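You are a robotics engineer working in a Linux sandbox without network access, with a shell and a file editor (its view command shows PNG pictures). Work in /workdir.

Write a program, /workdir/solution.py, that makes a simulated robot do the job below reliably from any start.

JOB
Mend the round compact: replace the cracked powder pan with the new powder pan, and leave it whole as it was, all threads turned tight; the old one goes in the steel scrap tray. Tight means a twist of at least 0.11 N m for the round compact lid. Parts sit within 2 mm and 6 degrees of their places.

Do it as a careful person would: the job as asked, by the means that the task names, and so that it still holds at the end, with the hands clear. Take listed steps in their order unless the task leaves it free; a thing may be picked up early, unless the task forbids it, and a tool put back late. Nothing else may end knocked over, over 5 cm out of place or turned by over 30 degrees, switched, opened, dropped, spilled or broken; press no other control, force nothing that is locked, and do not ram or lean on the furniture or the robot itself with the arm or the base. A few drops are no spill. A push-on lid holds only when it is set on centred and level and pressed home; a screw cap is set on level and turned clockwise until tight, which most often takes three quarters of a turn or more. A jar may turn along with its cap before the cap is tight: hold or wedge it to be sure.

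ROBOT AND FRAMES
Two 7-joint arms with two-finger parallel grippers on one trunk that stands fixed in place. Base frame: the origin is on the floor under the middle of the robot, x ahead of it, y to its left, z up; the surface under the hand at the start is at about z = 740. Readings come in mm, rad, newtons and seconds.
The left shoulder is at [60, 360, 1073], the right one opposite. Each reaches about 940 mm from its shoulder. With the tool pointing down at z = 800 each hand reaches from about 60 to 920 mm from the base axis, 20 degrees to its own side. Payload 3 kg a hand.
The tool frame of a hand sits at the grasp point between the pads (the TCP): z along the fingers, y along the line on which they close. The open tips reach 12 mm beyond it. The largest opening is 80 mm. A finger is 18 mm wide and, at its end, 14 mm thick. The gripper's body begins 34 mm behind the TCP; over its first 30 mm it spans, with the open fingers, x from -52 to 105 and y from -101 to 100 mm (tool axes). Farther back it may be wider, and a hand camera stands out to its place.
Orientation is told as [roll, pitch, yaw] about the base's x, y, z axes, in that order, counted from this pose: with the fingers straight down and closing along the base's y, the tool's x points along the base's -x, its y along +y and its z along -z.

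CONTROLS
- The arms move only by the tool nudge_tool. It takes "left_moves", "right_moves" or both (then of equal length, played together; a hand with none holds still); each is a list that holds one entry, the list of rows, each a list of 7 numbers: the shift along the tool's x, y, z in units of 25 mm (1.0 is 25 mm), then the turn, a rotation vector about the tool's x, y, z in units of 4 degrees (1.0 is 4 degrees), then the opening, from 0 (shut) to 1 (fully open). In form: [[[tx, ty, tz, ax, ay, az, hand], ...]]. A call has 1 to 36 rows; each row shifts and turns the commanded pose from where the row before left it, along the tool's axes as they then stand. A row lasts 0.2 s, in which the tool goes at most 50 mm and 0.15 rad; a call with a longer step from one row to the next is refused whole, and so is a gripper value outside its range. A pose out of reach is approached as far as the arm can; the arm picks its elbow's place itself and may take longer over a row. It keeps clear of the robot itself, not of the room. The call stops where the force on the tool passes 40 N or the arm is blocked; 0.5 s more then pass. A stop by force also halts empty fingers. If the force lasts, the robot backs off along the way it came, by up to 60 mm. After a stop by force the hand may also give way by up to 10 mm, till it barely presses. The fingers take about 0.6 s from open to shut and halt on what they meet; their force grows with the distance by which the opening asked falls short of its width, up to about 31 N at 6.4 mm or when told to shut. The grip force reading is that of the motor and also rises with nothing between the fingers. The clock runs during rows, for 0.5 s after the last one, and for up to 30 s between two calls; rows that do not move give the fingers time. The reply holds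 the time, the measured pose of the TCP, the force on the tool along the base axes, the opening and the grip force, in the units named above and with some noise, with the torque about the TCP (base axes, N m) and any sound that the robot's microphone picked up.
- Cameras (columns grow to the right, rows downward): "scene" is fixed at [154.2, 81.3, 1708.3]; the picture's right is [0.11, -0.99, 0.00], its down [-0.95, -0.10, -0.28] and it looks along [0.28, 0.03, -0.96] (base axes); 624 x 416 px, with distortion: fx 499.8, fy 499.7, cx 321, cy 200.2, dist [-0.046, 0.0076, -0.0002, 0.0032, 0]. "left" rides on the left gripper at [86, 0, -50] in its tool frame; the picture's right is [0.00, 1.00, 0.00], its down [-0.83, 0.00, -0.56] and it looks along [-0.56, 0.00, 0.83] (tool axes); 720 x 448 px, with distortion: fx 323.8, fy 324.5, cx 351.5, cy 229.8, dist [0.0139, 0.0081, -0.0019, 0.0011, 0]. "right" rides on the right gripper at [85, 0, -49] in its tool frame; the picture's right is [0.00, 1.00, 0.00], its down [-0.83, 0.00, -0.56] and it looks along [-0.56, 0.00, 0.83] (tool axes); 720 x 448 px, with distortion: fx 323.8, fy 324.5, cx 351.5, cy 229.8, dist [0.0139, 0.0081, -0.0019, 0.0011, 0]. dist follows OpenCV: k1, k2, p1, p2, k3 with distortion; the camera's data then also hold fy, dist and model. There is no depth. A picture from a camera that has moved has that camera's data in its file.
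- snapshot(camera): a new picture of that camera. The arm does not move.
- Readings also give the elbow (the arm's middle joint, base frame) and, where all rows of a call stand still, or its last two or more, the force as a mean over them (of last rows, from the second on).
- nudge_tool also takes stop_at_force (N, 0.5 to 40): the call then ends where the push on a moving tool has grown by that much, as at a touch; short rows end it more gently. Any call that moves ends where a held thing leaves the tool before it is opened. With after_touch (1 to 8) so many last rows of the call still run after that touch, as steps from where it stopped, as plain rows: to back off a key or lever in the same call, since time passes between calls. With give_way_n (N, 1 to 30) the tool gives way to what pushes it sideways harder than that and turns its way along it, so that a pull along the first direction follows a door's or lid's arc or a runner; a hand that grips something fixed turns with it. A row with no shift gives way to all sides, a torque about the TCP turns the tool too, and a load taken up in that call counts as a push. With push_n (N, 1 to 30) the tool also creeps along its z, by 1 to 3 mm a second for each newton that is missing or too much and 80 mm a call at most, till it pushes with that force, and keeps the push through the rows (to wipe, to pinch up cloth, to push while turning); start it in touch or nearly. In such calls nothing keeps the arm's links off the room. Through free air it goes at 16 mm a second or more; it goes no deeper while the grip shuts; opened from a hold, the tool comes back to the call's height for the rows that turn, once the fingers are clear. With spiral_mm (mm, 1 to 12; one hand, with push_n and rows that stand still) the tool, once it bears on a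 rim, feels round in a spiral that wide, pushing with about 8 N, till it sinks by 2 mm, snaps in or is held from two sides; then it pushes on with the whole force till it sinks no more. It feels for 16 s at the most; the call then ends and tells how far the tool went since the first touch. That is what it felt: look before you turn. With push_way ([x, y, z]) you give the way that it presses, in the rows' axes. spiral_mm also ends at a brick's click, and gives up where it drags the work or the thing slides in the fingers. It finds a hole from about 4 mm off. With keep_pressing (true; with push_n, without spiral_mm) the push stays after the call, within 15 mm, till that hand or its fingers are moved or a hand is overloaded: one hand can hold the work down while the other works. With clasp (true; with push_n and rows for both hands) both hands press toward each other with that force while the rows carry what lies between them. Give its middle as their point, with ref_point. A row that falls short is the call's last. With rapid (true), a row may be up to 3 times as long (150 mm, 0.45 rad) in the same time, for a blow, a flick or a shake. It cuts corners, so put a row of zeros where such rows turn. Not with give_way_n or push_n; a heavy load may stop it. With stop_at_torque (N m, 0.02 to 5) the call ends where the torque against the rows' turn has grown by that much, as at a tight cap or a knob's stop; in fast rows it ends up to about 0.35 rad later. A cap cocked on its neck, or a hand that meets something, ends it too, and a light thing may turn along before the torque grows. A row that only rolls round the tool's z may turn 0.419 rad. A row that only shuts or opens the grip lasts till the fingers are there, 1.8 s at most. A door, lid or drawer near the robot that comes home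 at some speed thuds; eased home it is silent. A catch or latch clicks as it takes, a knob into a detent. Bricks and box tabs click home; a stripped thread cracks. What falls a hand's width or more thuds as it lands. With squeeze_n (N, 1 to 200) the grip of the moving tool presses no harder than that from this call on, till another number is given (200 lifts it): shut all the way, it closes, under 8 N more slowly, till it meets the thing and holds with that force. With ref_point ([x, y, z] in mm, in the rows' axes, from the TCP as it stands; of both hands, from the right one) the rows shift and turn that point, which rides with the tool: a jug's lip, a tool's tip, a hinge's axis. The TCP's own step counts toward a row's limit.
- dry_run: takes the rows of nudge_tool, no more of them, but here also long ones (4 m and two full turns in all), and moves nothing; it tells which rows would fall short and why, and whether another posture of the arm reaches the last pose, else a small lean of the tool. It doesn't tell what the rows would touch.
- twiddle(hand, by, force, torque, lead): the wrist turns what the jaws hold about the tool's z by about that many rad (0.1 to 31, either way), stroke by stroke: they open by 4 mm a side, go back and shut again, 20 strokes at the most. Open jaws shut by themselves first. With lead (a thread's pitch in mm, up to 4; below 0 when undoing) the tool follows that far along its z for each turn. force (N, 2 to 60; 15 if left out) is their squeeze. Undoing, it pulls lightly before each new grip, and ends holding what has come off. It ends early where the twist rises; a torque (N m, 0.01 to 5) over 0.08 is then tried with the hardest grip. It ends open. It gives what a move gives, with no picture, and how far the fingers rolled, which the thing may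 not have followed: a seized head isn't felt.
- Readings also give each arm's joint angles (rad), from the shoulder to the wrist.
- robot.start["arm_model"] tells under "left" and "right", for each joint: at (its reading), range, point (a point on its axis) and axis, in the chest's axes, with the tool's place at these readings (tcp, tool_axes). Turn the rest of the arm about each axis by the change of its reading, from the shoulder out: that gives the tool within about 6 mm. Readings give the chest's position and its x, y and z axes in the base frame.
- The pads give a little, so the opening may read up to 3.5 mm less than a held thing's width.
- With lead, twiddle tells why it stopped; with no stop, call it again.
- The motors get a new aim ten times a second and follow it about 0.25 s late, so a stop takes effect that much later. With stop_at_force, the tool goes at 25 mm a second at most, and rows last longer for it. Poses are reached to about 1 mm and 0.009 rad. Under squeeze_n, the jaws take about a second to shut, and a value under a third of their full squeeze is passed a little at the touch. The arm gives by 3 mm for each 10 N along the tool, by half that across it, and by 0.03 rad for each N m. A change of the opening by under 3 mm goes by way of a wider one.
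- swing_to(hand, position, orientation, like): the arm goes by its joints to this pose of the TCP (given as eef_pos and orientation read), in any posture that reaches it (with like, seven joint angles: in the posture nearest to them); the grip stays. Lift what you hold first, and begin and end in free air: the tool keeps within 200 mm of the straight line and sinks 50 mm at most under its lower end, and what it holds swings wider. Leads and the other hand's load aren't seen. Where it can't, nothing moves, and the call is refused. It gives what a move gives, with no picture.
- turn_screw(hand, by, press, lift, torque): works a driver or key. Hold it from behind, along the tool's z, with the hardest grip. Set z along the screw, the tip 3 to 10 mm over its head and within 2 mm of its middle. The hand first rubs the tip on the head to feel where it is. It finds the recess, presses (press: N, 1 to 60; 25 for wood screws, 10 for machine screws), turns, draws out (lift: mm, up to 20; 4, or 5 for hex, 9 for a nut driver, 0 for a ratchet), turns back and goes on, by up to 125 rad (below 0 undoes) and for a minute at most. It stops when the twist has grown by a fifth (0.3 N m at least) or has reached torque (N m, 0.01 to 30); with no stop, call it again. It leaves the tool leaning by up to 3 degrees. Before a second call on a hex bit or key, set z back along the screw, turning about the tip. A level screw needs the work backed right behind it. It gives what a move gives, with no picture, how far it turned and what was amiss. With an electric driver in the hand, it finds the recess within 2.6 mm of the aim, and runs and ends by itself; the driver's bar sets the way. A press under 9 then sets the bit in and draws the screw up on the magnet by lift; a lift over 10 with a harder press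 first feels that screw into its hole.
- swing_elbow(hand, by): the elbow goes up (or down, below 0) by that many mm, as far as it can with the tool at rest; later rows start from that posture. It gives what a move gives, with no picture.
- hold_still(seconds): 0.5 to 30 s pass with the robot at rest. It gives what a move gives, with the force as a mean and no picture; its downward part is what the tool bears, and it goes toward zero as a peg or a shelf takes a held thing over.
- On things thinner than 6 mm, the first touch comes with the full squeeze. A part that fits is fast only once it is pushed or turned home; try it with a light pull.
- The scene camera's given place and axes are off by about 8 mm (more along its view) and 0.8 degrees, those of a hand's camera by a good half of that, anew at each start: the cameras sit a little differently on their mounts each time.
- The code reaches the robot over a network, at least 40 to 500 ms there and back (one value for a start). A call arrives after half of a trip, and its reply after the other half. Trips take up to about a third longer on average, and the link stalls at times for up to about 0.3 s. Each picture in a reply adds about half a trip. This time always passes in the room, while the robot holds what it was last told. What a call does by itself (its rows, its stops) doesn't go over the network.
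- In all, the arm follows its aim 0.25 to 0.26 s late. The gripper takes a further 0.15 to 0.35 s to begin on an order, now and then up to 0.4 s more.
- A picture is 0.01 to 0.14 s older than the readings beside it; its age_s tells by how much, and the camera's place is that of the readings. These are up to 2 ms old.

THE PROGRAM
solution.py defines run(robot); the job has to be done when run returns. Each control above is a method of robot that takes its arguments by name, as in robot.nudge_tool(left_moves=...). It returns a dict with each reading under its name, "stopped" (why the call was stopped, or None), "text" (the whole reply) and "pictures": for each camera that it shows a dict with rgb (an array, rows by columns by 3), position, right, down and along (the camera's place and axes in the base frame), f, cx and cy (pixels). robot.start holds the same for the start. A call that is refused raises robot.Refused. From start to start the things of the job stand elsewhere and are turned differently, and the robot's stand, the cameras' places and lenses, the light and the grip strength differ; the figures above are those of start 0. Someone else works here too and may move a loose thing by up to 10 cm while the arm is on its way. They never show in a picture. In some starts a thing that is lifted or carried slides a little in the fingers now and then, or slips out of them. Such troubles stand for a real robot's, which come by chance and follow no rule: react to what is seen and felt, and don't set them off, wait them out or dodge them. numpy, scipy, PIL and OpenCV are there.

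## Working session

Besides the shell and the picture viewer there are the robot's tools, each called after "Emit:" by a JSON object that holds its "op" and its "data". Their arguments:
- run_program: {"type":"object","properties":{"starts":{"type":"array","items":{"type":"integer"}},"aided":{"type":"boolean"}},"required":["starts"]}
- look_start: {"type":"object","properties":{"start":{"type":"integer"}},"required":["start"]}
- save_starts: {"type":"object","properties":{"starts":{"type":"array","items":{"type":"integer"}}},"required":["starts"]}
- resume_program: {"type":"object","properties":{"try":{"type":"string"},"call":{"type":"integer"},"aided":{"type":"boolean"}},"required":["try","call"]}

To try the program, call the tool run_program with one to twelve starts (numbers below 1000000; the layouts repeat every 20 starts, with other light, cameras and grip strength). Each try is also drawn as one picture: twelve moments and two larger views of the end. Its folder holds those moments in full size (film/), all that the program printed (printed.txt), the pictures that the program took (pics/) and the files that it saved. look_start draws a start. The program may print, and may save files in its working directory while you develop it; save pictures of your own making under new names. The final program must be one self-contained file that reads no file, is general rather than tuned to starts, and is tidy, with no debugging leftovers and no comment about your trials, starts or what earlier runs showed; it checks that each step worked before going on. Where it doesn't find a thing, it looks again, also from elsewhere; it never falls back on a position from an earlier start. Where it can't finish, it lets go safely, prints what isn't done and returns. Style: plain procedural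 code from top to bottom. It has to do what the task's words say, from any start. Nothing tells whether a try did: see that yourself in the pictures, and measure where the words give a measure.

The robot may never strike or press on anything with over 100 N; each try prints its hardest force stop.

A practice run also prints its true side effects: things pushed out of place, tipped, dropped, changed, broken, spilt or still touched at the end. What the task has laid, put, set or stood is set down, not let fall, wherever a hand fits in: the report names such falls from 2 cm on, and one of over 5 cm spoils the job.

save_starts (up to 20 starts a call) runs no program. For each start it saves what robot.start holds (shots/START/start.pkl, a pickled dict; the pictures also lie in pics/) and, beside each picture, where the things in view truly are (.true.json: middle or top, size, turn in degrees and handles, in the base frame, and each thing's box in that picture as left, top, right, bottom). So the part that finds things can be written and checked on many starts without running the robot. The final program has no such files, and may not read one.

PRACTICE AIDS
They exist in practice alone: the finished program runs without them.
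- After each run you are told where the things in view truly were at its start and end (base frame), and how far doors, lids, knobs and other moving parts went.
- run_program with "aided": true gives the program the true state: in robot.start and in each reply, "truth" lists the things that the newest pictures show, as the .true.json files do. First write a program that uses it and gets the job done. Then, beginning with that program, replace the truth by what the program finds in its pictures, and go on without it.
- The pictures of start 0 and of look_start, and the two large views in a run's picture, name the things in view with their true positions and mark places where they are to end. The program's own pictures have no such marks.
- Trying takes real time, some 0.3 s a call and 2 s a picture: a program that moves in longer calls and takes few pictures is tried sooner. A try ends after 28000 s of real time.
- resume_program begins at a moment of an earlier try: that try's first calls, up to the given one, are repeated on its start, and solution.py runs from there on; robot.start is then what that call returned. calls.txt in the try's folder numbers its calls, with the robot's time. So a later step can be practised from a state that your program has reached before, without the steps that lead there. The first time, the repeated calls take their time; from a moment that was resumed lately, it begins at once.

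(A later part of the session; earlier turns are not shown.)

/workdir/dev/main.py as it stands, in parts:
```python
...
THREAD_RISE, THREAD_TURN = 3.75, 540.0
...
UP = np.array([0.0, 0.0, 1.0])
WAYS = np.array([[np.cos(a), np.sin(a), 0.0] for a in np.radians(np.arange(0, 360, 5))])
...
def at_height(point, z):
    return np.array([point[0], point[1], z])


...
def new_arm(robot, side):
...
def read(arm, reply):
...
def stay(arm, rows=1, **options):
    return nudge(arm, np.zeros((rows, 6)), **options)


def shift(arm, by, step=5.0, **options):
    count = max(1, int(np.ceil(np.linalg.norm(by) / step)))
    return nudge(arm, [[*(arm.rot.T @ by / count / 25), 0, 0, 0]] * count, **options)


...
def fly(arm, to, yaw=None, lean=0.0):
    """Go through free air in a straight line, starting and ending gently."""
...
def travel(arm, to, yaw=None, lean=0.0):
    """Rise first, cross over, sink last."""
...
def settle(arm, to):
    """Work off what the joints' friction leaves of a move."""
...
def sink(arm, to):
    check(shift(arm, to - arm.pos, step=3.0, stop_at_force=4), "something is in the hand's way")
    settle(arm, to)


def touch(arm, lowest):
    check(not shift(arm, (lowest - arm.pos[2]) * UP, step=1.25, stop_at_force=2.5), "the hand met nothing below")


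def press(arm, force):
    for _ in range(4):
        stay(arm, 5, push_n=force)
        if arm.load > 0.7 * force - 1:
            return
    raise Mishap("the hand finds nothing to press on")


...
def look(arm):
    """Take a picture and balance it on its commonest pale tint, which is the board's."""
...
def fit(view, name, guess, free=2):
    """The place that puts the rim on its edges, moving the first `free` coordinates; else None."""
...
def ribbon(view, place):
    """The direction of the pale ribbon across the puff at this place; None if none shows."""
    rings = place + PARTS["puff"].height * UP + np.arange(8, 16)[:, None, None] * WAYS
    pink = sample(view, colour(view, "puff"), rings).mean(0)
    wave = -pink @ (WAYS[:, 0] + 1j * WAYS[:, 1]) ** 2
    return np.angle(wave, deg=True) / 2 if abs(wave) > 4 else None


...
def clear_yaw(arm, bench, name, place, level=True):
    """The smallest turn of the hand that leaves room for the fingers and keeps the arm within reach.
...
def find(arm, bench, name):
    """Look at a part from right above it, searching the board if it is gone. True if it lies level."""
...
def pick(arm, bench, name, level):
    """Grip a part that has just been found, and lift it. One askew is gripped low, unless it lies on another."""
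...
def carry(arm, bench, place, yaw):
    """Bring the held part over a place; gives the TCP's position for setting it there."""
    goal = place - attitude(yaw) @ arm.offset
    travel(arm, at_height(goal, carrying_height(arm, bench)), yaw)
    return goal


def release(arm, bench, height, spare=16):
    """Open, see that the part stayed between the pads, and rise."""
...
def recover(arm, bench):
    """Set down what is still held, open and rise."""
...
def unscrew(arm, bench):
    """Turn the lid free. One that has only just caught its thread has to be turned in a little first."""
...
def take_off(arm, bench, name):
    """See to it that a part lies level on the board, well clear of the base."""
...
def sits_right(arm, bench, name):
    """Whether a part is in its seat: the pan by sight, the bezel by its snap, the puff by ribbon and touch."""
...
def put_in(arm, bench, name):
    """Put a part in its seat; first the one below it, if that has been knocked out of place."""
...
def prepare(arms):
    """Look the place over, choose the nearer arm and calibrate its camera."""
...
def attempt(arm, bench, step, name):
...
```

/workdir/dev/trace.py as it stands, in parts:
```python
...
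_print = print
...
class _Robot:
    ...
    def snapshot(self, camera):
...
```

```bash
cd /workdir; cat > dev/exp3.py <<'E'


def _state(robot):
    T = {x["name"]: x for x in robot.last.get("truth") or [] if "centre" in x}
    b = T["round compact base"]; out = "base %s" % b["centre"][:2]
    for k in ("powder puff", "gold bezel", "round compact lid"):
        if k in T: out += " %s %s z%d t%d" % (k.split()[-1], np.subtract(T[k]["centre"], b["centre"])[:2].astype(int).tolist(), T[k]["centre"][2], T[k]["tilt"])
    return out

def run(robot):
    robot = _Robot(robot)
    try:
        arm, bench = prepare([new_arm(robot, side) for side in ("left", "right")])
        attempt(arm, bench, take_off, "lid")
        find(arm, bench, "puff"); bench.ribbon = ribbon(bench.view, bench.at["puff"])
        travel(arm, at_height(bench.at["lid"] + [0, 150 * arm.outward, 0], bench.top + 200), 0)
        robot.r.snapshot(camera="scene"); robot.n += 1
        for off in ([0, 0], [1, 0], [0, 1], [0, -1.5], [-1.5, 0], [0.5, 0.5]):
            try:
                take_off(arm, bench, "lid")
                if not sits_right(arm, bench, "puff"): put_in(arm, bench, "puff")
                find(arm, bench, "lid"); pick(arm, bench, "lid", True)
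                yaw = clear_yaw(arm, bench, "puff", bench.at["puff"])
                find(arm, bench, "puff")
                base = fit(bench.view, "base", at_height(bench.at["puff"], bench.top))
                bez = fit(bench.view, "bezel", at_height(bench.at["puff"], bench.top + 17))
                _print("== off", off, "puff", bench.at["puff"].round(1)[:2], "base", None if base is None else base.round(1)[:2], "bezel", None if bez is None else bez.round(1)[:2], _state(robot))
                height = bench.top + 12 + THREAD_RISE
                centre = carry(arm, bench, at_height(base if bez is None else bez, height), yaw)
                goal = centre + [*off, 0]
                settle(arm, at_height(goal, arm.pos[2]))
                sink(arm, goal + 6 * UP)
                was = ""
                for i in range(9):
                    done = not shift(arm, -1.0 * UP, stop_at_force=2.5)
                    now = _state(robot)
                    _print("   ", (arm.pos - centre).round(1), robot.last[arm.side + "_wrist_force"], now[5:])
                    if done or arm.load > 2.5: break
                press(arm, 6); _print("  pressed", (arm.pos - centre).round(1), robot.last[arm.side + "_wrist_force"], _state(robot)[5:])
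                release(arm, bench, height); _print("  released", _state(robot)[5:])
            except Mishap as t:
                _print("Mishap", t); recover(arm, bench)
    finally: pickle.dump(_rec, open("rec.pkl", "wb"))
E
cat dev/main.py dev/trace.py dev/exp3.py > solution.py
```

```text
(no output)
```

Emit:
{"op": "run_program", "data": {"starts": [154], "aided": true}}

```text
start 154: the program ran to its end; ended at 884 s after 484 calls; force stops 0; side effects: none; picture: runs/042_start154/film.png
truly, at the start (base frame, mm): round compact base middle [577.0, -130.0, 760.0], turned -31.0 degrees; new powder pan middle [473.0, -50.0, 758.0], turned -22.0 degrees; round compact lid middle [577.0, -130.0, 780.0], turned -31.0 degrees; scrap tray top [547.0, 95.0, 756.0], turned -168.0 degrees; compact leaflet middle [857.0, 106.0, 873.0], turned -90.0 degrees; steel scrap tray middle [547.0, 95.0, 759.0], turned -168.0 degrees; repairs work board middle [541.0, 16.0, 746.0], turned -89.0 degrees; black sock tray middle [685.0, -425.0, 757.0], turned -90.0 degrees
truly, at the end (base frame, mm): round compact base middle [581.0, -128.0, 760.0], turned -23.0 degrees; new powder pan middle [637.0, -30.0, 758.0], turned -12.0 degrees; powder puff middle [481.0, -151.0, 757.0], turned -23.0 degrees; gold bezel middle [658.0, -166.0, 758.0], turned -23.0 degrees; round compact lid middle [513.0, -56.0, 768.0], turned -55.0 degrees; cracked powder pan middle [581.0, -128.0, 770.0], turned -22.0 degrees; scrap tray top [547.0, 95.0, 756.0], turned -168.0 degrees; repairs work board middle [541.0, 17.0, 746.0], turned -89.0 degrees; steel scrap tray middle [547.0, 95.0, 759.0], turned -168.0 degrees; compact leaflet middle [857.0, 106.0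, 873.0], turned -90.0 degrees; black sock tray middle [685.0, -425.0, 757.0], turned -90.0 degrees
== off [0, 0] puff [ 579.7 -129.3] base None bezel [ 580.3 -129.4] base [580.0, -129.0] bezel [0, 0] z776 t0 lid [53, 1] z814 t1
    [ 0.3 -0.3  5. ] [-0.5, -0.2, 0.0] [580.0, -129.0] puff [-1, 0] z785 t0 bezel [0, 0] z776 t0 lid [-1, -1] z789 t0
    [ 0.3 -0.2  5.2] [1.0, -0.1, -0.6] [580.0, -129.0] puff [-1, 0] z785 t0 bezel [0, 0] z776 t0 lid [-1, -1] z789 t0
    [-0.9  0.   3.9] [0.0, 0.3, 0.5] [580.0, -129.0] puff [-1, 0] z785 t0 bezel [0, 0] z776 t0 lid [-2, 0] z788 t0
    [-0.4 -0.3  2.8] [0.2, -0.3, -0.4] [580.0, -129.0] puff [-1, 0] z785 t0 bezel [0, 0] z776 t0 lid [-1, -1] z786 t0
    [0.6 0.1 1.7] [-0.5, -0.5, -0.2] [580.0, -129.0] puff [-1, 0] z785 t0 bezel [0, 0] z776 t0 lid [0, 0] z786 t0
    [-0.6 -0.6  0.1] [0.5, -0.5, -1.4] [579.0, -130.0] puff [-1, 0] z785 t0 bezel [0, 0] z776 t0 lid [0, 0] z784 t0
    [0.6 0.2 0.2] [-0.5, 0.4, -1.3] [580.0, -129.0] puff [-1, 0] z785 t0 bezel [0, 0] z776 t0 lid [0, 0] z784 t0
    [0.4 0.  0.1] [-0.5, -0.9, 0.2] [579.0, -129.0] puff [0, 0] z785 t0 bezel [0, 0] z776 t0 lid [0, 0] z784 t0
  pressed [0.7 0.2 0. ] [-2.4, -0.8, 5.4] [580.0, -129.0] puff [-1, 0] z785 t0 bezel [0, 0] z776 t0 lid [0, 0] z784 t0
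  released [579.0, -129.0] lid [0, 0] z784 t0
Mishap the base wasn't found
Mishap the base isn't in its place
Mishap the lid isn't level on the base
Mishap the base wasn't found
Mishap the base wasn't found
```

```bash
cd /workdir; ls runs/042_start154/pics | grep scene; grep -n "== off" runs/042_start154/trace.txt; sed -n '130,215p' runs/042_start154/trace.txt | grep -v "settle\|let_go" | cut -c1-150 | tail -60
```

```text
000_scene.json
000_scene.png
102_scene.json
102_scene.png
   125 release>fly 213.6 [580.0, -129.3, 837.9] 0 F [-0.4, 0.1, 0.1] T -0.02 w 75.2 0.0
   126 take_off>lies_level>find>travel>fly 214.8 [635.1, -129.2, 836.2] 0 F [0.9, -0.3, -0.5] T 0.0 w 75.2 0.1
   127 take_off>lies_level>find>look picture 19
      note lid [ 579.  -128.8  767.5] err [-0.   0.2 -0.5]
   128 take_off>unscrew>stand_on_lid>fly 216.5 [581.0, -128.4, 836.3] 0 F [0.4, -0.1, 0.0] T -0.03 w 75.2 0.1
   129 take_off>unscrew>stand_on_lid>feel_top>travel>fly 224.3 [579.1, -129.0, 835.4] -180 F [0.1, 0.6, 0.4] T 0.01 w 25.8 0.1
   130 take_off>unscrew>stand_on_lid>feel_top>travel>fly 227.9 [578.9, -128.8, 835.9] -135 F [-0.1, -0.4, 0.3] T -0.01 w 25.8 0.0
   131 take_off>unscrew>stand_on_lid>feel_top>sink>shift 230.1 [578.6, -128.5, 817.4] -135 F [-0.1, 0.1, 0.8] T 0.0 w 25.8 0.0
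   132 take_off>unscrew>stand_on_lid>feel_top>touch>shift 232.0 [578.9, -128.8, 812.3] -135 F [0.0, -0.7, -0.1] T -0.01 w 25.8 0.1 stopped in row 6 (r
   133 take_off>unscrew>roll 235.4 [579.9, -127.8, 811.0] 105 F [-2.0, -1.2, 16.1] T -0.01 w 26.0 0.2
   134 take_off>unscrew>ease>shift 236.4 [579.9, -127.9, 811.2] 105 F [2.7, 0.6, 6.3] T -0.01 w 26.2 1.1
   135 take_off>unscrew>sits_right>find>travel>fly 237.7 [578.2, -129.4, 834.2] 105 F [0.4, 1.3, -0.2] T -0.01 w 25.7 0.0
   136 take_off>unscrew>sits_right>find>travel>fly 243.3 [634.7, -127.6, 837.6] 0 F [-0.2, -0.2, 0.1] T 0.02 w 25.7 0.1
   137 take_off>unscrew>sits_right>find>look picture 20
      note lid [ 579.7 -128.5  766.9] err [-0.3 -0.5 -0.1]
   138 take_off>unscrew>stand_on_lid>fly 244.8 [578.3, -128.2, 837.2] 0 F [-0.3, 0.3, -0.5] T 0.02 w 25.7 0.0
   139 take_off>unscrew>stand_on_lid>feel_top>travel>fly 249.1 [581.2, -129.5, 836.6] -76 F [-0.7, -0.2, 0.3] T 0.03 w 25.7 0.1
   140 take_off>unscrew>stand_on_lid>feel_top>sink>shift 251.1 [580.0, -128.6, 817.8] -76 F [0.2, 1.2, -0.7] T 0.02 w 25.7 0.2
   141 take_off>unscrew>stand_on_lid>feel_top>touch>shift 253.5 [579.4, -128.5, 811.2] -76 F [0.4, -0.1, 1.2] T 0.03 w 25.6 0.0 stopped in row 9 (righ
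   142 take_off>unscrew>roll 258.6 [580.8, -127.2, 811.9] -136 F [-2.6, -3.2, 15.1] T 0.02 w 25.9 1.1
   143 take_off>unscrew>ease>shift 259.6 [580.0, -127.8, 812.1] -136 F [2.3, 1.4, 4.3] T 0.01 w 25.6 0.4
   144 take_off>unscrew>sits_right>find>travel>fly 260.9 [579.1, -128.2, 833.8] -136 F [0.3, -0.7, 0.3] T 0.04 w 25.6 0.0
   145 take_off>unscrew>sits_right>find>travel>fly 268.8 [623.6, -128.4, 838.0] 44 F [0.4, 0.4, 0.2] T 0.0 w 25.6 0.1
   146 take_off>unscrew>sits_right>find>travel>fly 272.4 [634.6, -128.4, 838.2] 0 F [-0.3, -0.3, -0.3] T 0.0 w 25.6 0.1
   147 take_off>unscrew>sits_right>find>look picture 21
      note lid [ 580.1 -128.1  767.7] err [ 0.1 -0.1 -0.3]
   148 take_off>unscrew>stand_on_lid>fly 274.2 [580.7, -127.5, 837.9] 0 F [-0.4, 1.1, 0.3] T 0.01 w 25.6 0.1
   149 take_off>unscrew>stand_on_lid>feel_top>travel>fly 278.2 [580.4, -128.7, 838.5] -76 F [-0.1, -0.2, 0.0] T 0.0 w 25.6 0.1
   150 take_off>unscrew>stand_on_lid>feel_top>sink>shift 280.3 [580.0, -128.1, 818.3] -76 F [-0.7, 0.2, 0.1] T -0.01 w 25.6 0.1
   151 take_off>unscrew>stand_on_lid>feel_top>touch>shift 282.3 [580.1, -128.1, 811.9] -76 F [0.9, -0.2, -0.4] T -0.02 w 25.5 0.0 stopped in row 7 (ri
   152 take_off>unscrew>roll 287.4 [581.2, -127.3, 811.9] -135 F [0.8, -1.0, 15.1] T 0.02 w 25.5 0.2
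   153 take_off>unscrew>ease>shift 288.4 [580.6, -127.8, 812.1] -135 F [0.6, 0.5, 2.9] T -0.03 w 25.5 0.2
   154 take_off>unscrew>sits_right>find>travel>fly 289.7 [580.5, -129.0, 834.7] -135 F [0.4, -0.1, -0.3] T 0.01 w 25.5 0.2
   155 take_off>unscrew>sits_right>find>travel>fly 297.5 [622.9, -126.9, 838.6] 45 F [0.5, 0.1, 0.1] T -0.03 w 25.5 0.1
   156 take_off>unscrew>sits_right>find>travel>fly 301.1 [633.4, -126.7, 836.6] 0 F [0.4, -0.3, 0.4] T -0.03 w 25.5 0.1
   157 take_off>unscrew>sits_right>find>look picture 22
      note lid [ 581.  -127.8  767.7] err [ 0.  -0.8 -0.3]
   158 take_off>pick>travel>fly 303.2 [582.6, -129.0, 836.4] 0 F [0.5, -0.3, 1.0] T 0.04 w 75.5 0.0
   161 take_off>pick>sink>shift 308.7 [580.2, -126.8, 793.0] 0 F [0.0, -0.7, -0.3] T 0.02 w 75.5 0.0
   163 take_off>pick>stay 311.3 [581.0, -127.8, 791.8] 0 F [0.0, 0.6, -0.2] T -0.01 w 57.8 24.2
   164 take_off>pick>fly 312.5 [580.6, -127.7, 823.0] 0 F [0.4, -0.5, -0.6] T 0.0 w 57.8 24.0
   165 take_off>park>set_down>carry>travel>fly 315.0 [637.7, -44.0, 821.8] 0 F [-0.3, -0.1, -0.9] T -0.01 w 57.3 22.8
   166 take_off>park>set_down>shift 318.2 [637.6, -41.5, 785.7] 0 F [0.5, 0.2, -0.4] T -0.05 w 57.3 23.0
   167 take_off>park>set_down>touch>shift 321.0 [637.1, -41.7, 775.8] 0 F [0.8, -0.3, 0.7] T -0.01 w 57.3 22.9 stopped in row 11 (right hand): the for
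      truth powder puff [581.0, -128.0, 785.0] tilt 0
      truth round compact lid [636.0, -42.0, 768.0] tilt 0
   172 take_off>park>set_down>release>look picture 23
   173 take_off>park>set_down>release>fly 328.2 [638.2, -41.6, 836.8] 0 F [-0.1, 0.2, 0.3] T 0.04 w 75.4 0.0
   174 take_off>lies_level>find>travel>fly 329.4 [691.8, -41.1, 837.6] 0 F [0.8, 1.0, -0.5] T 0.0 w 75.4 0.1
   175 take_off>lies_level>find>look picture 24
      note lid [636.5 -42.8 751.9] err [ 0.5 -0.8 -0.1]
   176 sits_right>find>travel>fly 331.6 [636.2, -127.8, 835.8] 0 F [-0.3, 0.3, 0.8] T -0.02 w 75.4 0.0
   177 sits_right>find>look picture 25
      note puff [ 580.9 -128.3  778.9] err [-0.1 -0.3 -0.1]
   178 sits_right>feel_top>travel>fly 334.0 [580.6, -127.7, 835.1] 0 F [-0.1, 1.0, -0.5] T -0.03 w 25.5 0.0
   179 sits_right>feel_top>sink>shift 336.4 [580.4, -129.6, 808.7] 0 F [-1.0, 0.4, 0.7] T 0.0 w 25.5 0.0
   182 sits_right>feel_top>touch>shift 339.9 [581.1, -128.3, 802.6] 0 F [0.0, -0.6, -0.5] T 0.01 w 25.5 0.0 stopped in row 6 (right hand): the force o
   183 put_in>take_off>lies_level>find>travel>fly 341.2 [581.5, -128.5, 836.5] 0 F [0.0, 0.8, -0.1] T 0.01 w 25.5 0.0
   184 put_in>take_off>lies_level>find>travel>fly 342.4 [634.2, -127.1, 838.7] 0 F [0.4, 0.0, 0.9] T 0.0 w 25.5 0.0
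   185 put_in>take_off>lies_level>find>look picture 26
```

View /workdir/runs/042_start154/pics/102_scene.png

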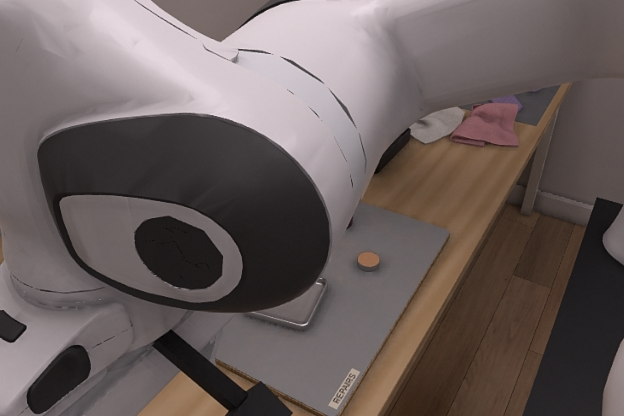

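```bash
cd /workdir; sed -n '95,108p' runs/042_start154/calls.txt | cut -c1-200; ls runs/034_start119/pics | head -30; ls runs/041_start154/pics | grep -v json | grep -v right; ls runs/041_start155/pics | grep -v json | grep "scene"
```

```text
95 176.2 s nudge_tool
96 177.1 s nudge_tool
97 177.9 s nudge_tool
98 182.6 s nudge_tool
99 183.4 s nudge_tool
100 185.3 s nudge_tool
101 187.0 s nudge_tool
102 189.2 s nudge_tool
103 189.4 s snapshot
104 191.5 s nudge_tool
105 192.4 s nudge_tool
106 193.2 s nudge_tool
107 194.0 s nudge_tool
108 196.5 s nudge_tool
000_left.json
000_left.png
000_right.json
000_right.png
000_scene.json
000_scene.png
003_left.json
003_left.png
007_right.json
007_right.png
013_right.json
013_right.png
016_right.json
016_right.png
019_right.json
019_right.png
022_right.json
022_right.png
026_right.json
026_right.png
030_right.json
030_right.png
038_right.json
038_right.png
054_right.json
054_right.png
068_right.json
068_right.png
079_right.json
079_right.png
000_left.png
000_scene.png
003_left.png
180_left.png
487_left.png
000_scene.png
```

```bash
cd /workdir; python3 - <<'E'
s=open('dev/exp3.py').read()
s=s.replace('''        travel(arm, at_height(bench.at["lid"] + [0, 150 * arm.outward, 0], bench.top + 200), 0)
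        robot.r.snapshot(camera="scene"); robot.n += 1
''','''        travel(arm, [480, 190 * arm.outward, 1070], 0, 24); travel(arm.partner, [480, -190 * arm.outward, 1070], 0, 24)
        look(arm.partner); fly(arm.partner, arm.partner.aside, 0); bench.snapped = True
''')
s=s.replace('''                if not sits_right(arm, bench, "puff"): put_in(arm, bench, "puff")
''','''                if find(arm, bench, "puff"): bench.ribbon = ribbon(bench.view, bench.at["puff"])
                if not sits_right(arm, bench, "puff"): put_in(arm, bench, "puff")
''')
s=s.replace('''_print("   ", (arm.pos - centre).round(1), robot.last[arm.side + "_wrist_force"], now[5:])''','''
                    if arm.pos[2] - centre[2] < 3: _print("   ", (arm.pos - centre).round(1), now[5:])''').replace('''                    
''','')
open('dev/exp3.py','w').write(s)
E
cat dev/main.py dev/trace.py dev/exp3.py > solution.py; python3 -m py_compile solution.py
```

```text
(no output)
```

Emit:
{"op": "run_program", "data": {"starts": [154], "aided": true}}

```text
start 154: the program ran to its end; ended at 870 s after 497 calls; force stops 0; side effects: none; picture: runs/043_start154/film.png
truly, at the start (base frame, mm): round compact base middle [577.0, -130.0, 760.0], turned -31.0 degrees; new powder pan middle [473.0, -50.0, 758.0], turned -22.0 degrees; round compact lid middle [577.0, -130.0, 780.0], turned -31.0 degrees; scrap tray top [547.0, 95.0, 756.0], turned -168.0 degrees; compact leaflet middle [857.0, 106.0, 873.0], turned -90.0 degrees; steel scrap tray middle [547.0, 95.0, 759.0], turned -168.0 degrees; repairs work board middle [541.0, 16.0, 746.0], turned -89.0 degrees; black sock tray middle [685.0, -425.0, 757.0], turned -90.0 degrees
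truly, at the end (base frame, mm): round compact base middle [586.0, -124.0, 760.0], turned -12.0 degrees; new powder pan middle [474.0, -50.0, 758.0], turned -22.0 degrees; powder puff middle [589.0, -120.0, 786.0], turned -16.0 degrees; gold bezel middle [586.0, -124.0, 776.0], turned -12.0 degrees; round compact lid middle [586.0, -124.0, 784.0], turned -167.0 degrees; scrap tray top [547.0, 95.0, 756.0], turned -168.0 degrees; repairs work board middle [541.0, 17.0, 746.0], turned -89.0 degrees; steel scrap tray middle [547.0, 95.0, 759.0], turned -168.0 degrees; black sock tray middle [685.0, -425.0, 757.0], turned -90.0 degrees; compact leaflet middle [857.0, 106.0, 873.0], turned -90.0 degrees
bezel [0, 0] z776 t0 lid [55, 0] z815 t0
Mishap something is in the hand's way
== off [0, 1] puff [ 581.1 -127. ] base None bezel [ 581.4 -127.3] base [581.0, -127.0] puff [0, 0] z785 t0 bezel [0, 0] z776 t0 lid [55, -1] z816 t1
    [0.1 0.6 2.7] [581.0, -127.0] puff [0, 0] z785 t0 bezel [0, 0] z776 t0 lid [0, 0] z787 t0
    [0.3 0.7 1.7] [581.0, -126.0] puff [0, 0] z785 t0 bezel [0, 0] z776 t0 lid [0, -1] z786 t0
    [0.  0.7 0.6] [581.0, -127.0] puff [0, 1] z785 t0 bezel [0, 0] z776 t0 lid [0, 0] z784 t0
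    [-0.1  0.7  0.1] [581.0, -127.0] puff [0, 1] z785 t0 bezel [0, 0] z776 t0 lid [0, 0] z784 t0
    [ 0.   0.8 -0.1] [581.0, -127.0] puff [0, 1] z785 t0 bezel [0, 0] z776 t0 lid [0, 0] z784 t0
  pressed [ 0.2  0.9 -0.2] [-1.0, -0.9, 4.4] [581.0, -127.0] puff [0, 1] z785 t0 bezel [0, 0] z776 t0 lid [0, 0] z784 t0
  released [581.0, -126.0] puff [0, 1] z785 t0 bezel [0, 0] z776 t0 lid [0, 0] z784 t0
== off [0, -1.5] puff [ 584.4 -123.7] base None bezel [ 585.3 -123.8] base [584.0, -124.0] puff [0, 0] z785 t0 bezel [0, 0] z776 t0 lid [57, 1] z815 t0
Mishap something is in the hand's way
== off [-1.5, 0] puff [ 584.3 -123.5] base None bezel [ 584.7 -123.8] base [584.0, -124.0] puff [0, 1] z785 t0 bezel [0, 0] z776 t0 lid [54, 1] z815 t0
    [-1.5  0.2  2.1] [583.0, -124.0] puff [-1, 1] z785 t0 bezel [0, 0] z776 t0 lid [0, 0] z786 t0
    [-1.  -0.   1.1] [583.0, -124.0] puff [-1, 1] z785 t0 bezel [0, 0] z776 t0 lid [0, 0] z785 t0
    [-1.7 -1.3  0.3] [583.0, -125.0] puff [-1, 0] z785 t0 bezel [0, 0] z776 t0 lid [0, 0] z784 t0
  pressed [-1.4 -1.2  0.1] [-1.4, 0.0, 6.1] [583.0, -125.0] puff [-1, 1] z785 t0 bezel [0, 0] z776 t0 lid [0, 0] z784 t0
  released [582.0, -124.0] puff [0, 0] z785 t0 bezel [0, 0] z776 t0 lid [0, 0] z784 t0
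== off [0.5, 0.5] puff [ 584.  -123.3] base None bezel [ 585.5 -123.3] base [585.0, -123.0] puff [-1, 0] z785 t0 bezel [0, 0] z776 t0 lid [54, 0] z815 t0
    [1.  0.8 2.6] [585.0, -123.0] puff [-1, 0] z785 t0 bezel [0, 0] z776 t0 lid [2, 1] z786 t0
    [0.8 0.7 0.9] [586.0, -122.0] puff [3, 4] z787 t9 bezel [0, -1] z777 t1 lid [0, -1] z785 t1
    [0.9 0.8 0.7] [586.0, -122.0] puff [4, 4] z787 t9 bezel [0, 0] z777 t1 lid [0, -1] z785 t1
    [1.  0.7 0.1] [586.0, -122.0] puff [4, 4] z786 t9 bezel [0, 0] z776 t1 lid [0, 0] z784 t1
  pressed [ 1.1  0.9 -0.1] [-1.7, -1.4, 6.1] [586.0, -122.0] puff [4, 4] z786 t9 bezel [0, 0] z776 t1 lid [1, 0] z784 t1
  released [586.0, -124.0] puff [3, 4] z786 t8 bezel [0, 0] z776 t0 lid [0, 0] z784 t0
```

```bash
cd /workdir; cat > dev/exp4.py <<'E'


def _rel(robot, k):
    T = {x["name"]: x for x in robot.last.get("truth") or [] if "centre" in x}
    if k not in T: return None
    b = T["round compact base"]
    return (*np.subtract(T[k]["centre"], b["centre"])[:2].astype(int).tolist(), int(T[k]["centre"][2]), T[k]["tilt"])
def _base(robot): return np.array([x["centre"][:2] for x in robot.last["truth"] if x["name"] == "round compact base"][0])

def run(robot):
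    global THREAD_TURN
    robot = _Robot(robot); rng = robot.rng
    try:
        arm, bench = prepare([new_arm(robot, side) for side in ("left", "right")])
        attempt(arm, bench, take_off, "lid")
        travel(arm, [480, 190 * arm.outward, 1070], 0, 24); travel(arm.partner, [480, -190 * arm.outward, 1070], 0, 24)
        look(arm.partner); fly(arm.partner, arm.partner.aside, 0); bench.snapped = True
        THREAD_TURN = 200
        for trial in range(9):
            mode = "ABC"[trial % 3]; size = rng.uniform(0.0, 1.6) if mode == "A" else rng.uniform(0.6, 1.6); off = size * WAYS[rng.randrange(72)]
            try:
                if not arm.held:
                    take_off(arm, bench, "lid")
                    if find(arm, bench, "puff"): bench.ribbon = ribbon(bench.view, bench.at["puff"])
                    if not sits_right(arm, bench, "puff"): put_in(arm, bench, "puff")
                    find(arm, bench, "lid"); pick(arm, bench, "lid", True)
                yaw = clear_yaw(arm, bench, "puff", bench.at["puff"])
                find(arm, bench, "puff")
                bez = fit(bench.view, "bezel", at_height(bench.at["puff"], bench.top + 17))
                height = bench.top + 12 + THREAD_RISE
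                centre = carry(arm, bench, at_height(bez, height), yaw)
                settle(arm, at_height(centre, arm.pos[2]))
                sink(arm, centre + 6 * UP)
                if mode == "C": stay(arm, 3, squeeze_n=1.5)
                b0 = _base(robot)
                settle(arm, centre + off + 3.6 * UP)
                tilt = np.degrees(robot.last[arm.side + "_orientation"][:2]).round(1)
                pre = ((arm.pos - centre).round(1).tolist(), tilt.tolist(), "lid", _rel(robot, "round compact lid"), "puff", _rel(robot, "powder puff"), "b", (_base(robot) - b0).tolist())
                if mode != "B":
                    touch(arm, centre[2] - 6); end = (arm.pos - centre).round(1).tolist(); press(arm, 6); stay(arm, squeeze_n=200)
                else: end = None
                release(arm, bench, height)
                _print("TRIAL", mode, *pre, "->", end, "lid", _rel(robot, "round compact lid"), "b", (_base(robot) - b0).tolist(), "puff", _rel(robot, "powder puff"), file=_log, flush=True)
                p = _rel(robot, "powder puff")
                if p and p[3] == 0 and trial < 8:
                    find(arm, bench, "lid"); unscrew(arm, bench); pick(arm, bench, "lid", True)
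            except Mishap as t:
                _print("Mishap", t, file=_log); recover(arm, bench)
    finally: pickle.dump(_rec, open("rec.pkl", "wb"))
E
cat dev/main.py dev/trace.py dev/exp4.py > solution.py; python3 -m py_compile solution.py
```

```text
(no output)
```

Emit:
{"op": "run_program", "data": {"starts": [154,157,119,112,113,114], "aided": true}}

```text
start 154: the program ran to its end; ended at 1342 s after 778 calls; force stops 0; side effects: none; picture: runs/044_start154/film.png
truly, at the start (base frame, mm): round compact base middle [577.0, -130.0, 760.0], turned -31.0 degrees; new powder pan middle [473.0, -50.0, 758.0], turned -22.0 degrees; round compact lid middle [577.0, -130.0, 780.0], turned -31.0 degrees; scrap tray top [547.0, 95.0, 756.0], turned -168.0 degrees; compact leaflet middle [857.0, 106.0, 873.0], turned -90.0 degrees; steel scrap tray middle [547.0, 95.0, 759.0], turned -168.0 degrees; repairs work board middle [541.0, 16.0, 746.0], turned -89.0 degrees; black sock tray middle [685.0, -425.0, 757.0], turned -90.0 degrees
truly, at the end (base frame, mm): round compact base middle [650.0, -26.0, 760.0], turned -10.0 degrees; new powder pan middle [474.0, -50.0, 758.0], turned -22.0 degrees; powder puff middle [651.0, -28.0, 785.0], turned -4.0 degrees; gold bezel middle [650.0, -26.0, 776.0], turned -10.0 degrees; round compact lid middle [650.0, -26.0, 784.0], turned -151.0 degrees; scrap tray top [548.0, 95.0, 756.0], turned -168.0 degrees; repairs work board middle [541.0, 17.0, 746.0], turned -89.0 degrees; steel scrap tray middle [548.0, 95.0, 759.0], turned -168.0 degrees; compact leaflet middle [857.0, 106.0, 873.0], turned -90.0 degrees; black sock tray middle [685.0, -425.0, 757.0], turned -90.0 degrees

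start 157: the program ran to its end; ended at 1303 s after 624 calls; force stops 0; side effects: none; picture: runs/044_start157/film.png
truly, at the start (base frame, mm): round compact base middle [377.0, 29.0, 760.0], turned -109.0 degrees; new powder pan middle [515.0, -26.0, 758.0], turned -12.0 degrees; round compact lid middle [377.0, 29.0, 780.0], turned -109.0 degrees; scrap tray top [514.0, 163.0, 756.0], turned -92.0 degrees; compact leaflet middle [734.0, -88.0, 873.0], turned -88.0 degrees; repairs work board middle [438.0, 1.0, 746.0], turned -92.0 degrees; steel scrap tray middle [514.0, 163.0, 759.0], turned -92.0 degrees; black sock tray middle [585.0, -475.0, 757.0], turned -90.0 degrees
truly, at the end (base frame, mm): round compact base middle [390.0, 15.0, 760.0], turned -88.0 degrees; new powder pan middle [515.0, -27.0, 758.0], turned -12.0 degrees; round compact lid middle [390.0, 15.0, 784.0], turned 122.0 degrees; scrap tray top [514.0, 163.0, 756.0], turned -92.0 degrees; repairs work board middle [438.0, 0.0, 746.0], turned -92.0 degrees; steel scrap tray middle [514.0, 163.0, 759.0], turned -92.0 degrees; compact leaflet middle [734.0, -88.0, 873.0], turned -88.0 degrees; black sock tray middle [585.0, -475.0, 757.0], turned -90.0 degrees; pink face cloth middle [356.0, -715.0, 761.0]; white guest towel middle [546.0, -700.0, 757.0]

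start 119: the program ran to its end; ended at 1180 s after 558 calls; force stops 0; side effects: none; picture: runs/044_start119/film.png
truly, at the start (base frame, mm): round compact base middle [352.0, -4.0, 760.0], turned -125.0 degrees; new powder pan middle [454.0, -107.0, 758.0], turned 135.0 degrees; round compact lid middle [352.0, -4.0, 780.0], turned -125.0 degrees; scrap tray top [498.0, 58.0, 756.0], turned -161.0 degrees; steel scrap tray middle [498.0, 58.0, 759.0], turned -161.0 degrees; compact leaflet middle [754.0, 16.0, 873.0], turned -96.0 degrees; black sock tray middle [585.0, -475.0, 757.0], turned -90.0 degrees; repairs work board middle [445.0, -10.0, 746.0], turned -90.0 degrees
truly, at the end (base frame, mm): round compact base middle [364.0, 13.0, 760.0], turned -115.0 degrees; new powder pan middle [454.0, -106.0, 758.0], turned 135.0 degrees; powder puff middle [363.0, 15.0, 785.0], turned -125.0 degrees; gold bezel middle [364.0, 13.0, 776.0], turned -115.0 degrees; round compact lid middle [364.0, 13.0, 784.0], turned -45.0 degrees; scrap tray top [498.0, 59.0, 756.0], turned -161.0 degrees; repairs work board middle [445.0, -9.0, 746.0], turned -90.0 degrees; steel scrap tray middle [498.0, 59.0, 759.0], turned -161.0 degrees; compact leaflet middle [754.0, 16.0, 873.0], turned -96.0 degrees

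start 112: the program ran to its end; ended at 1015 s after 639 calls; force stops 0; side effects: none; picture: runs/044_start112/film.png
truly, at the start (base frame, mm): round compact base middle [361.0, 5.0, 760.0], turned -53.0 degrees; new powder pan middle [404.0, -149.0, 758.0], turned -136.0 degrees; round compact lid middle [361.0, 5.0, 780.0], turned -53.0 degrees; scrap tray top [501.0, 124.0, 756.0], turned -17.0 degrees; black sock tray middle [635.0, -375.0, 757.0], turned -90.0 degrees; steel scrap tray middle [501.0, 124.0, 759.0], turned -17.0 degrees; compact leaflet middle [829.0, 103.0, 873.0], turned -105.0 degrees; repairs work board middle [478.0, 44.0, 746.0], turned -91.0 degrees
truly, at the end (base frame, mm): round compact base middle [377.0, -3.0, 760.0], turned -35.0 degrees; new powder pan middle [404.0, -149.0, 758.0], turned -136.0 degrees; round compact lid middle [377.0, -3.0, 784.0], turned 175.0 degrees; scrap tray top [502.0, 123.0, 756.0], turned -17.0 degrees; repairs work board middle [479.0, 44.0, 746.0], turned -91.0 degrees; steel scrap tray middle [502.0, 123.0, 759.0], turned -17.0 degrees; pink face cloth middle [406.0, -615.0, 761.0]; white guest towel middle [596.0, -600.0, 757.0]; black sock tray middle [635.0, -375.0, 757.0], turned -90.0 degrees

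start 113: the program ran to its end; ended at 1090 s after 590 calls; force stops 0; side effects: none; picture: runs/044_start113/film.png
truly, at the start (base frame, mm): round compact base middle [563.0, -164.0, 760.0], turned -51.0 degrees; new powder pan middle [484.0, 23.0, 758.0], turned 135.0 degrees; round compact lid middle [563.0, -164.0, 780.0], turned -51.0 degrees; scrap tray top [612.0, 3.0, 756.0], turned 117.0 degrees; steel scrap tray middle [612.0, 3.0, 759.0], turned 117.0 degrees; repairs work board middle [526.0, -9.0, 746.0], turned -92.0 degrees; black sock tray middle [685.0, -475.0, 757.0], turned -90.0 degrees; compact leaflet middle [823.0, -20.0, 873.0], turned -93.0 degrees; pink face cloth middle [456.0, -715.0, 761.0]; white guest towel middle [646.0, -700.0, 757.0]
truly, at the end (base frame, mm): round compact base middle [473.0, -136.0, 760.0], turned -32.0 degrees; new powder pan middle [484.0, 23.0, 758.0], turned 135.0 degrees; powder puff middle [474.0, -136.0, 785.0], turned -33.0 degrees; gold bezel middle [473.0, -136.0, 776.0], turned -32.0 degrees; round compact lid middle [569.0, -172.0, 768.0], turned 11.0 degrees; scrap tray top [612.0, 4.0, 756.0], turned 117.0 degrees; repairs work board middle [527.0, -9.0, 746.0], turned -92.0 degrees; steel scrap tray middle [612.0, 4.0, 759.0], turned 117.0 degrees; compact leaflet middle [823.0, -20.0, 873.0], turned -93.0 degrees; black sock tray middle [685.0, -475.0, 757.0], turned -90.0 degrees

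start 114: the program ran to its end; ended at 1138 s after 631 calls; force stops 0; side effects: none; picture: runs/044_start114/film.png
truly, at the start (base frame, mm): round compact base middle [577.0, -129.0, 760.0], turned -31.0 degrees; new powder pan middle [473.0, -50.0, 758.0], turned -22.0 degrees; round compact lid middle [577.0, -129.0, 780.0], turned -31.0 degrees; scrap tray top [547.0, 95.0, 756.0], turned -168.0 degrees; steel scrap tray middle [547.0, 95.0, 759.0], turned -168.0 degrees; repairs work board middle [541.0, 17.0, 746.0], turned -89.0 degrees; black sock tray middle [685.0, -425.0, 757.0], turned -90.0 degrees; compact leaflet middle [857.0, 107.0, 873.0], turned -90.0 degrees
truly, at the end (base frame, mm): round compact base middle [630.0, -26.0, 760.0], turned -6.0 degrees; new powder pan middle [474.0, -50.0, 758.0], turned -22.0 degrees; powder puff middle [630.0, -25.0, 785.0], turned -9.0 degrees; gold bezel middle [630.0, -26.0, 776.0], turned -6.0 degrees; round compact lid middle [630.0, -26.0, 784.0], turned 11.0 degrees; scrap tray top [547.0, 95.0, 756.0], turned -168.0 degrees; repairs work board middle [541.0, 17.0, 746.0], turned -89.0 degrees; steel scrap tray middle [547.0, 95.0, 759.0], turned -168.0 degrees; compact leaflet middle [857.0, 107.0, 873.0], turned -90.0 degrees; black sock tray middle [685.0, -425.0, 757.0], turned -90.0 degrees
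```

```bash
cd /workdir; for d in runs/044_*; do echo $d; grep -h "^TRIAL\|^Mishap" $d/trace.txt | sed 's/TRIAL //; s/, /,/g'; done
```

```text
runs/044_start112
A [-1.5,-0.7,3.3] [0.4,0.1] lid (-2,0,787,0) puff (-1,0,785,0) b [0.0,0.0] -> [-1.4,-0.7,0.5] lid (0,0,784,0) b [-1.0,0.0] puff (-2,-1,785,2)
B [1.2,0.0,3.7] [0.2,0.0] lid (1,0,787,0) puff (-1,-1,785,0) b [0.0,0.0] -> None lid (0,0,784,0) b [0.0,0.0] puff (0,-1,785,0)
C [1.0,-0.4,3.7] [0.1,0.1] lid (1,0,788,0) puff (-1,0,785,0) b [0.0,0.0] -> [1.8,-0.9,0.4] lid (0,0,784,0) b [3.0,0.0] puff (1,-1,785,0)
A [0.5,-0.7,3.8] [-0.1,0.0] lid (1,0,788,0) puff (1,0,785,0) b [0.0,0.0] -> [0.6,-0.8,-0.1] lid (0,0,784,0) b [2.0,-2.0] puff (0,0,785,0)
B [-0.9,0.7,3.3] [-0.1,0.0] lid (-1,1,787,0) puff (0,0,785,0) b [0.0,0.0] -> None lid (0,0,784,0) b [-1.0,0.0] puff (1,0,785,0)
C [0.1,-1.0,4.2] [0.2,0.1] lid (0,-1,788,0) puff (1,0,785,0) b [0.0,0.0] -> [0.1,-1.2,-0.2] lid (0,0,784,0) b [1.0,0.0] puff (1,1,785,0)
A [1.6,1.0,4.2] [0.3,-0.1] lid (2,1,788,0) puff (1,0,785,0) b [0.0,1.0] -> [0.7,1.6,-0.0] lid (0,0,784,0) b [1.0,2.0] puff (2,5,786,9)
B [0.8,1.0,3.2] [-0.1,0.1] lid (1,1,787,1) puff (1,0,785,0) b [0.0,0.0] -> None lid (0,0,784,0) b [1.0,0.0] puff (0,1,785,0)
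C [-0.8,-0.1,3.0] [-0.1,0.1] lid (-1,1,787,0) puff (1,1,785,0) b [0.0,0.0] -> [-0.9,-0.1,-0.0] lid (0,0,784,0) b [0.0,1.0] puff (-1,1,785,0)
runs/044_start113
A [-0.9,-0.4,3.8] [-0.1,0.4] lid (-1,0,787,0) puff (-1,0,785,0) b [0.0,0.0] -> [-1.0,-0.5,0.1] lid (0,0,784,0) b [-1.0,-1.0] puff (0,-1,785,0)
Mishap something is in the hand's way
C [-0.8,0.9,4.0] [0.2,0.3] lid (0,0,788,0) puff (-1,-1,785,0) b [0.0,0.0] -> [-0.9,0.8,-0.1] lid (0,0,784,0) b [-1.0,-1.0] puff (-1,1,785,0)
A [-1.4,0.7,3.4] [0.0,0.1] lid (0,1,788,0) puff (0,0,785,0) b [0.0,0.0] -> [-2.2,-0.1,-0.4] lid (0,0,784,0) b [0.0,-1.0] puff (-2,1,785,1)
B [-0.7,1.2,3.2] [0.0,0.2] lid (0,1,787,0) puff (0,0,785,0) b [0.0,0.0] -> None lid (0,0,784,0) b [0.0,0.0] puff (0,0,785,0)
Mishap the hand finds nothing to press on
Mishap something is in the hand's way
Mishap something is in the hand's way
Mishap something is in the hand's way
runs/044_start114
A [0.5,0.4,4.1] [-0.2,0.2] lid (1,1,788,0) puff (0,1,785,0) b [0.0,0.0] -> [0.0,-0.4,0.3] lid (0,0,784,0) b [1.0,0.0] puff (0,1,785,0)
B [-0.0,1.4,3.1] [-0.2,-0.1] lid (1,2,787,0) puff (1,1,785,0) b [0.0,0.0] -> None lid (0,0,784,0) b [1.0,1.0] puff (0,0,785,0)
C [-0.8,-1.3,3.3] [0.0,0.3] lid (-1,-2,787,1) puff (0,0,785,0) b [0.0,0.0] -> [-0.6,-1.1,1.7] lid (0,0,784,0) b [-1.0,-1.0] puff (0,-4,786,8)
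Mishap the fingers closed to 0 mm,which isn't the puff
B [-1.0,0.3,3.6] [0.1,-0.1] lid (-2,0,788,0) puff (-1,0,785,0) b [0.0,0.0] -> None lid (0,0,784,0) b [-1.0,0.0] puff (0,0,785,0)
Mishap the hand finds nothing to press on
A [0.2,0.0,3.9] [-0.2,0.0] lid (0,0,788,0) puff (0,1,785,0) b [0.0,0.0] -> [-0.6,-0.8,0.0] lid (0,0,784,0) b [0.0,0.0] puff (0,0,785,0)
B [1.5,0.4,4.0] [0.0,-0.4] lid (1,0,788,1) puff (0,1,785,0) b [0.0,0.0] -> None lid (0,0,784,0) b [0.0,0.0] puff (0,1,785,0)
C [-1.1,0.5,3.4] [0.1,0.2] lid (0,1,787,1) puff (0,1,785,0) b [0.0,0.0] -> [-1.0,0.7,0.2] lid (0,0,784,0) b [-1.0,1.0] puff (0,1,785,0)
runs/044_start119
A [0.8,0.7,3.4] [0.0,0.2] lid (2,1,787,0) puff (0,0,785,0) b [0.0,0.0] -> [1.1,0.4,0.5] lid (0,0,784,0) b [2.0,0.0] puff (4,4,786,8)
B [-1.2,0.5,3.4] [0.1,0.3] lid (1,1,787,0) puff (1,0,785,0) b [0.0,0.0] -> None lid (0,0,784,0) b [0.0,0.0] puff (1,-1,785,0)
Mishap something is in the hand's way
Mishap something is in the hand's way
Mishap something is in the hand's way
C [0.4,0.8,3.4] [-0.1,0.0] lid (2,0,787,0) puff (1,-1,785,0) b [1.0,1.0] -> [0.6,0.8,0.4] lid (0,0,784,0) b [4.0,1.0] puff (1,0,785,0)
A [-0.2,1.3,3.9] [-0.1,0.0] lid (1,1,788,0) puff (1,0,785,0) b [0.0,0.0] -> [-0.4,1.2,0.5] lid (0,0,784,0) b [2.0,1.0] puff (-2,1,785,2)
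B [-0.5,1.3,3.9] [-0.3,0.2] lid (0,2,788,0) puff (-1,1,785,0) b [0.0,0.0] -> None lid (0,0,784,0) b [0.0,1.0] puff (-1,0,785,0)
C [-0.5,1.3,3.8] [-0.2,0.0] lid (0,1,788,0) puff (-1,0,785,0) b [1.0,0.0] -> [-0.2,1.7,-0.5] lid (0,0,784,0) b [1.0,2.0] puff (-1,2,785,2)
runs/044_start154
A [-0.1,-1.2,3.6] [0.2,0.2] lid (1,-2,788,1) puff (0,0,785,0) b [0.0,0.0] -> [0.8,-1.7,-0.0] lid (0,0,784,0) b [1.0,-1.0] puff (0,-5,786,8)
B [-0.2,1.0,4.2] [0.1,-0.2] lid (1,1,788,0) puff (0,0,785,0) b [0.0,0.0] -> None lid (0,0,784,0) b [0.0,0.0] puff (0,0,785,0)
Mishap the hand finds nothing to press on
A [-0.8,0.8,3.8] [-0.1,0.2] lid (-2,1,788,0) puff (0,0,785,0) b [0.0,0.0] -> [-0.8,0.7,0.1] lid (0,0,784,0) b [-1.0,2.0] puff (-2,5,786,8)
B [-0.0,1.4,3.6] [-0.2,0.1] lid (1,1,787,0) puff (-1,0,785,0) b [0.0,0.0] -> None lid (0,0,784,0) b [0.0,0.0] puff (0,1,785,0)
C [-0.2,0.4,4.2] [-0.2,0.0] lid (1,1,788,0) puff (0,1,785,0) b [0.0,0.0] -> [0.5,1.2,0.8] lid (0,0,784,0) b [1.0,1.0] puff (0,1,785,0)
A [-0.6,-1.2,3.9] [-0.4,0.2] lid (1,-1,788,1) puff (0,0,785,0) b [0.0,0.0] -> [-0.2,-1.8,0.4] lid (0,0,784,0) b [1.0,0.0] puff (0,-2,785,2)
B [0.9,1.0,3.4] [-0.5,0.1] lid (1,1,787,1) puff (0,-1,785,0) b [0.0,0.0] -> None lid (0,0,784,0) b [0.0,0.0] puff (0,-1,785,0)
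C [0.5,-1.3,3.5] [0.2,-0.1] lid (2,-2,787,0) puff (0,-1,785,0) b [0.0,0.0] -> [0.6,-1.4,0.1] lid (0,0,784,0) b [2.0,-1.0] puff (1,-2,785,3)
runs/044_start157
A [-0.3,-0.9,3.2] [-0.1,0.1] lid (0,-2,787,0) puff (0,-1,785,0) b [0.0,0.0] -> [-0.8,-1.4,-0.0] lid (0,0,784,0) b [-1.0,-1.0] puff (0,-5,786,8)
B [0.0,1.0,3.4] [0.1,0.1] lid (1,1,787,0) puff (1,0,785,0) b [0.0,0.0] -> None lid (0,0,784,0) b [1.0,0.0] puff (0,0,785,0)
C [-1.2,-0.7,3.6] [-0.1,0.5] lid (-1,0,787,1) puff (0,0,785,0) b [0.0,0.0] -> [-1.1,0.7,-0.1] lid (0,0,784,0) b [-1.0,1.0] puff (0,-1,785,0)
A [0.3,-0.0,3.1] [-0.1,0.1] lid (0,0,787,0) puff (0,-1,785,0) b [1.0,0.0] -> [0.0,0.1,-0.1] lid (0,0,784,0) b [1.0,1.0] puff (0,-1,785,0)
B [-1.5,-0.1,3.7] [0.1,-0.3] lid (-1,0,788,0) puff (0,-1,785,0) b [0.0,0.0] -> None lid (0,0,784,0) b [0.0,0.0] puff (0,-1,785,0)
C [0.3,-0.7,3.9] [0.2,0.2] lid (1,-1,788,1) puff (0,0,785,0) b [0.0,0.0] -> [-0.3,-1.7,-0.4] lid (0,0,784,0) b [0.0,2.0] puff (1,-1,785,2)
A [-1.7,0.3,3.6] [0.0,0.4] lid (-2,0,788,0) puff (0,-1,785,0) b [0.0,0.0] -> [-1.2,0.4,0.1] lid (0,0,784,0) b [-1.0,-1.0] puff (0,1,785,0)
B [-0.8,-0.2,3.3] [0.0,-0.1] lid (0,0,787,0) puff (0,1,785,0) b [0.0,0.0] -> None lid (0,0,784,0) b [0.0,0.0] puff (0,0,785,0)
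C [-0.1,-1.6,3.6] [0.1,0.3] lid (0,-2,788,0) puff (0,0,785,0) b [0.0,0.0] -> [0.8,-1.9,-0.3] lid (0,0,784,0) b [1.0,-2.0] puff (1,-3,786,7)
```

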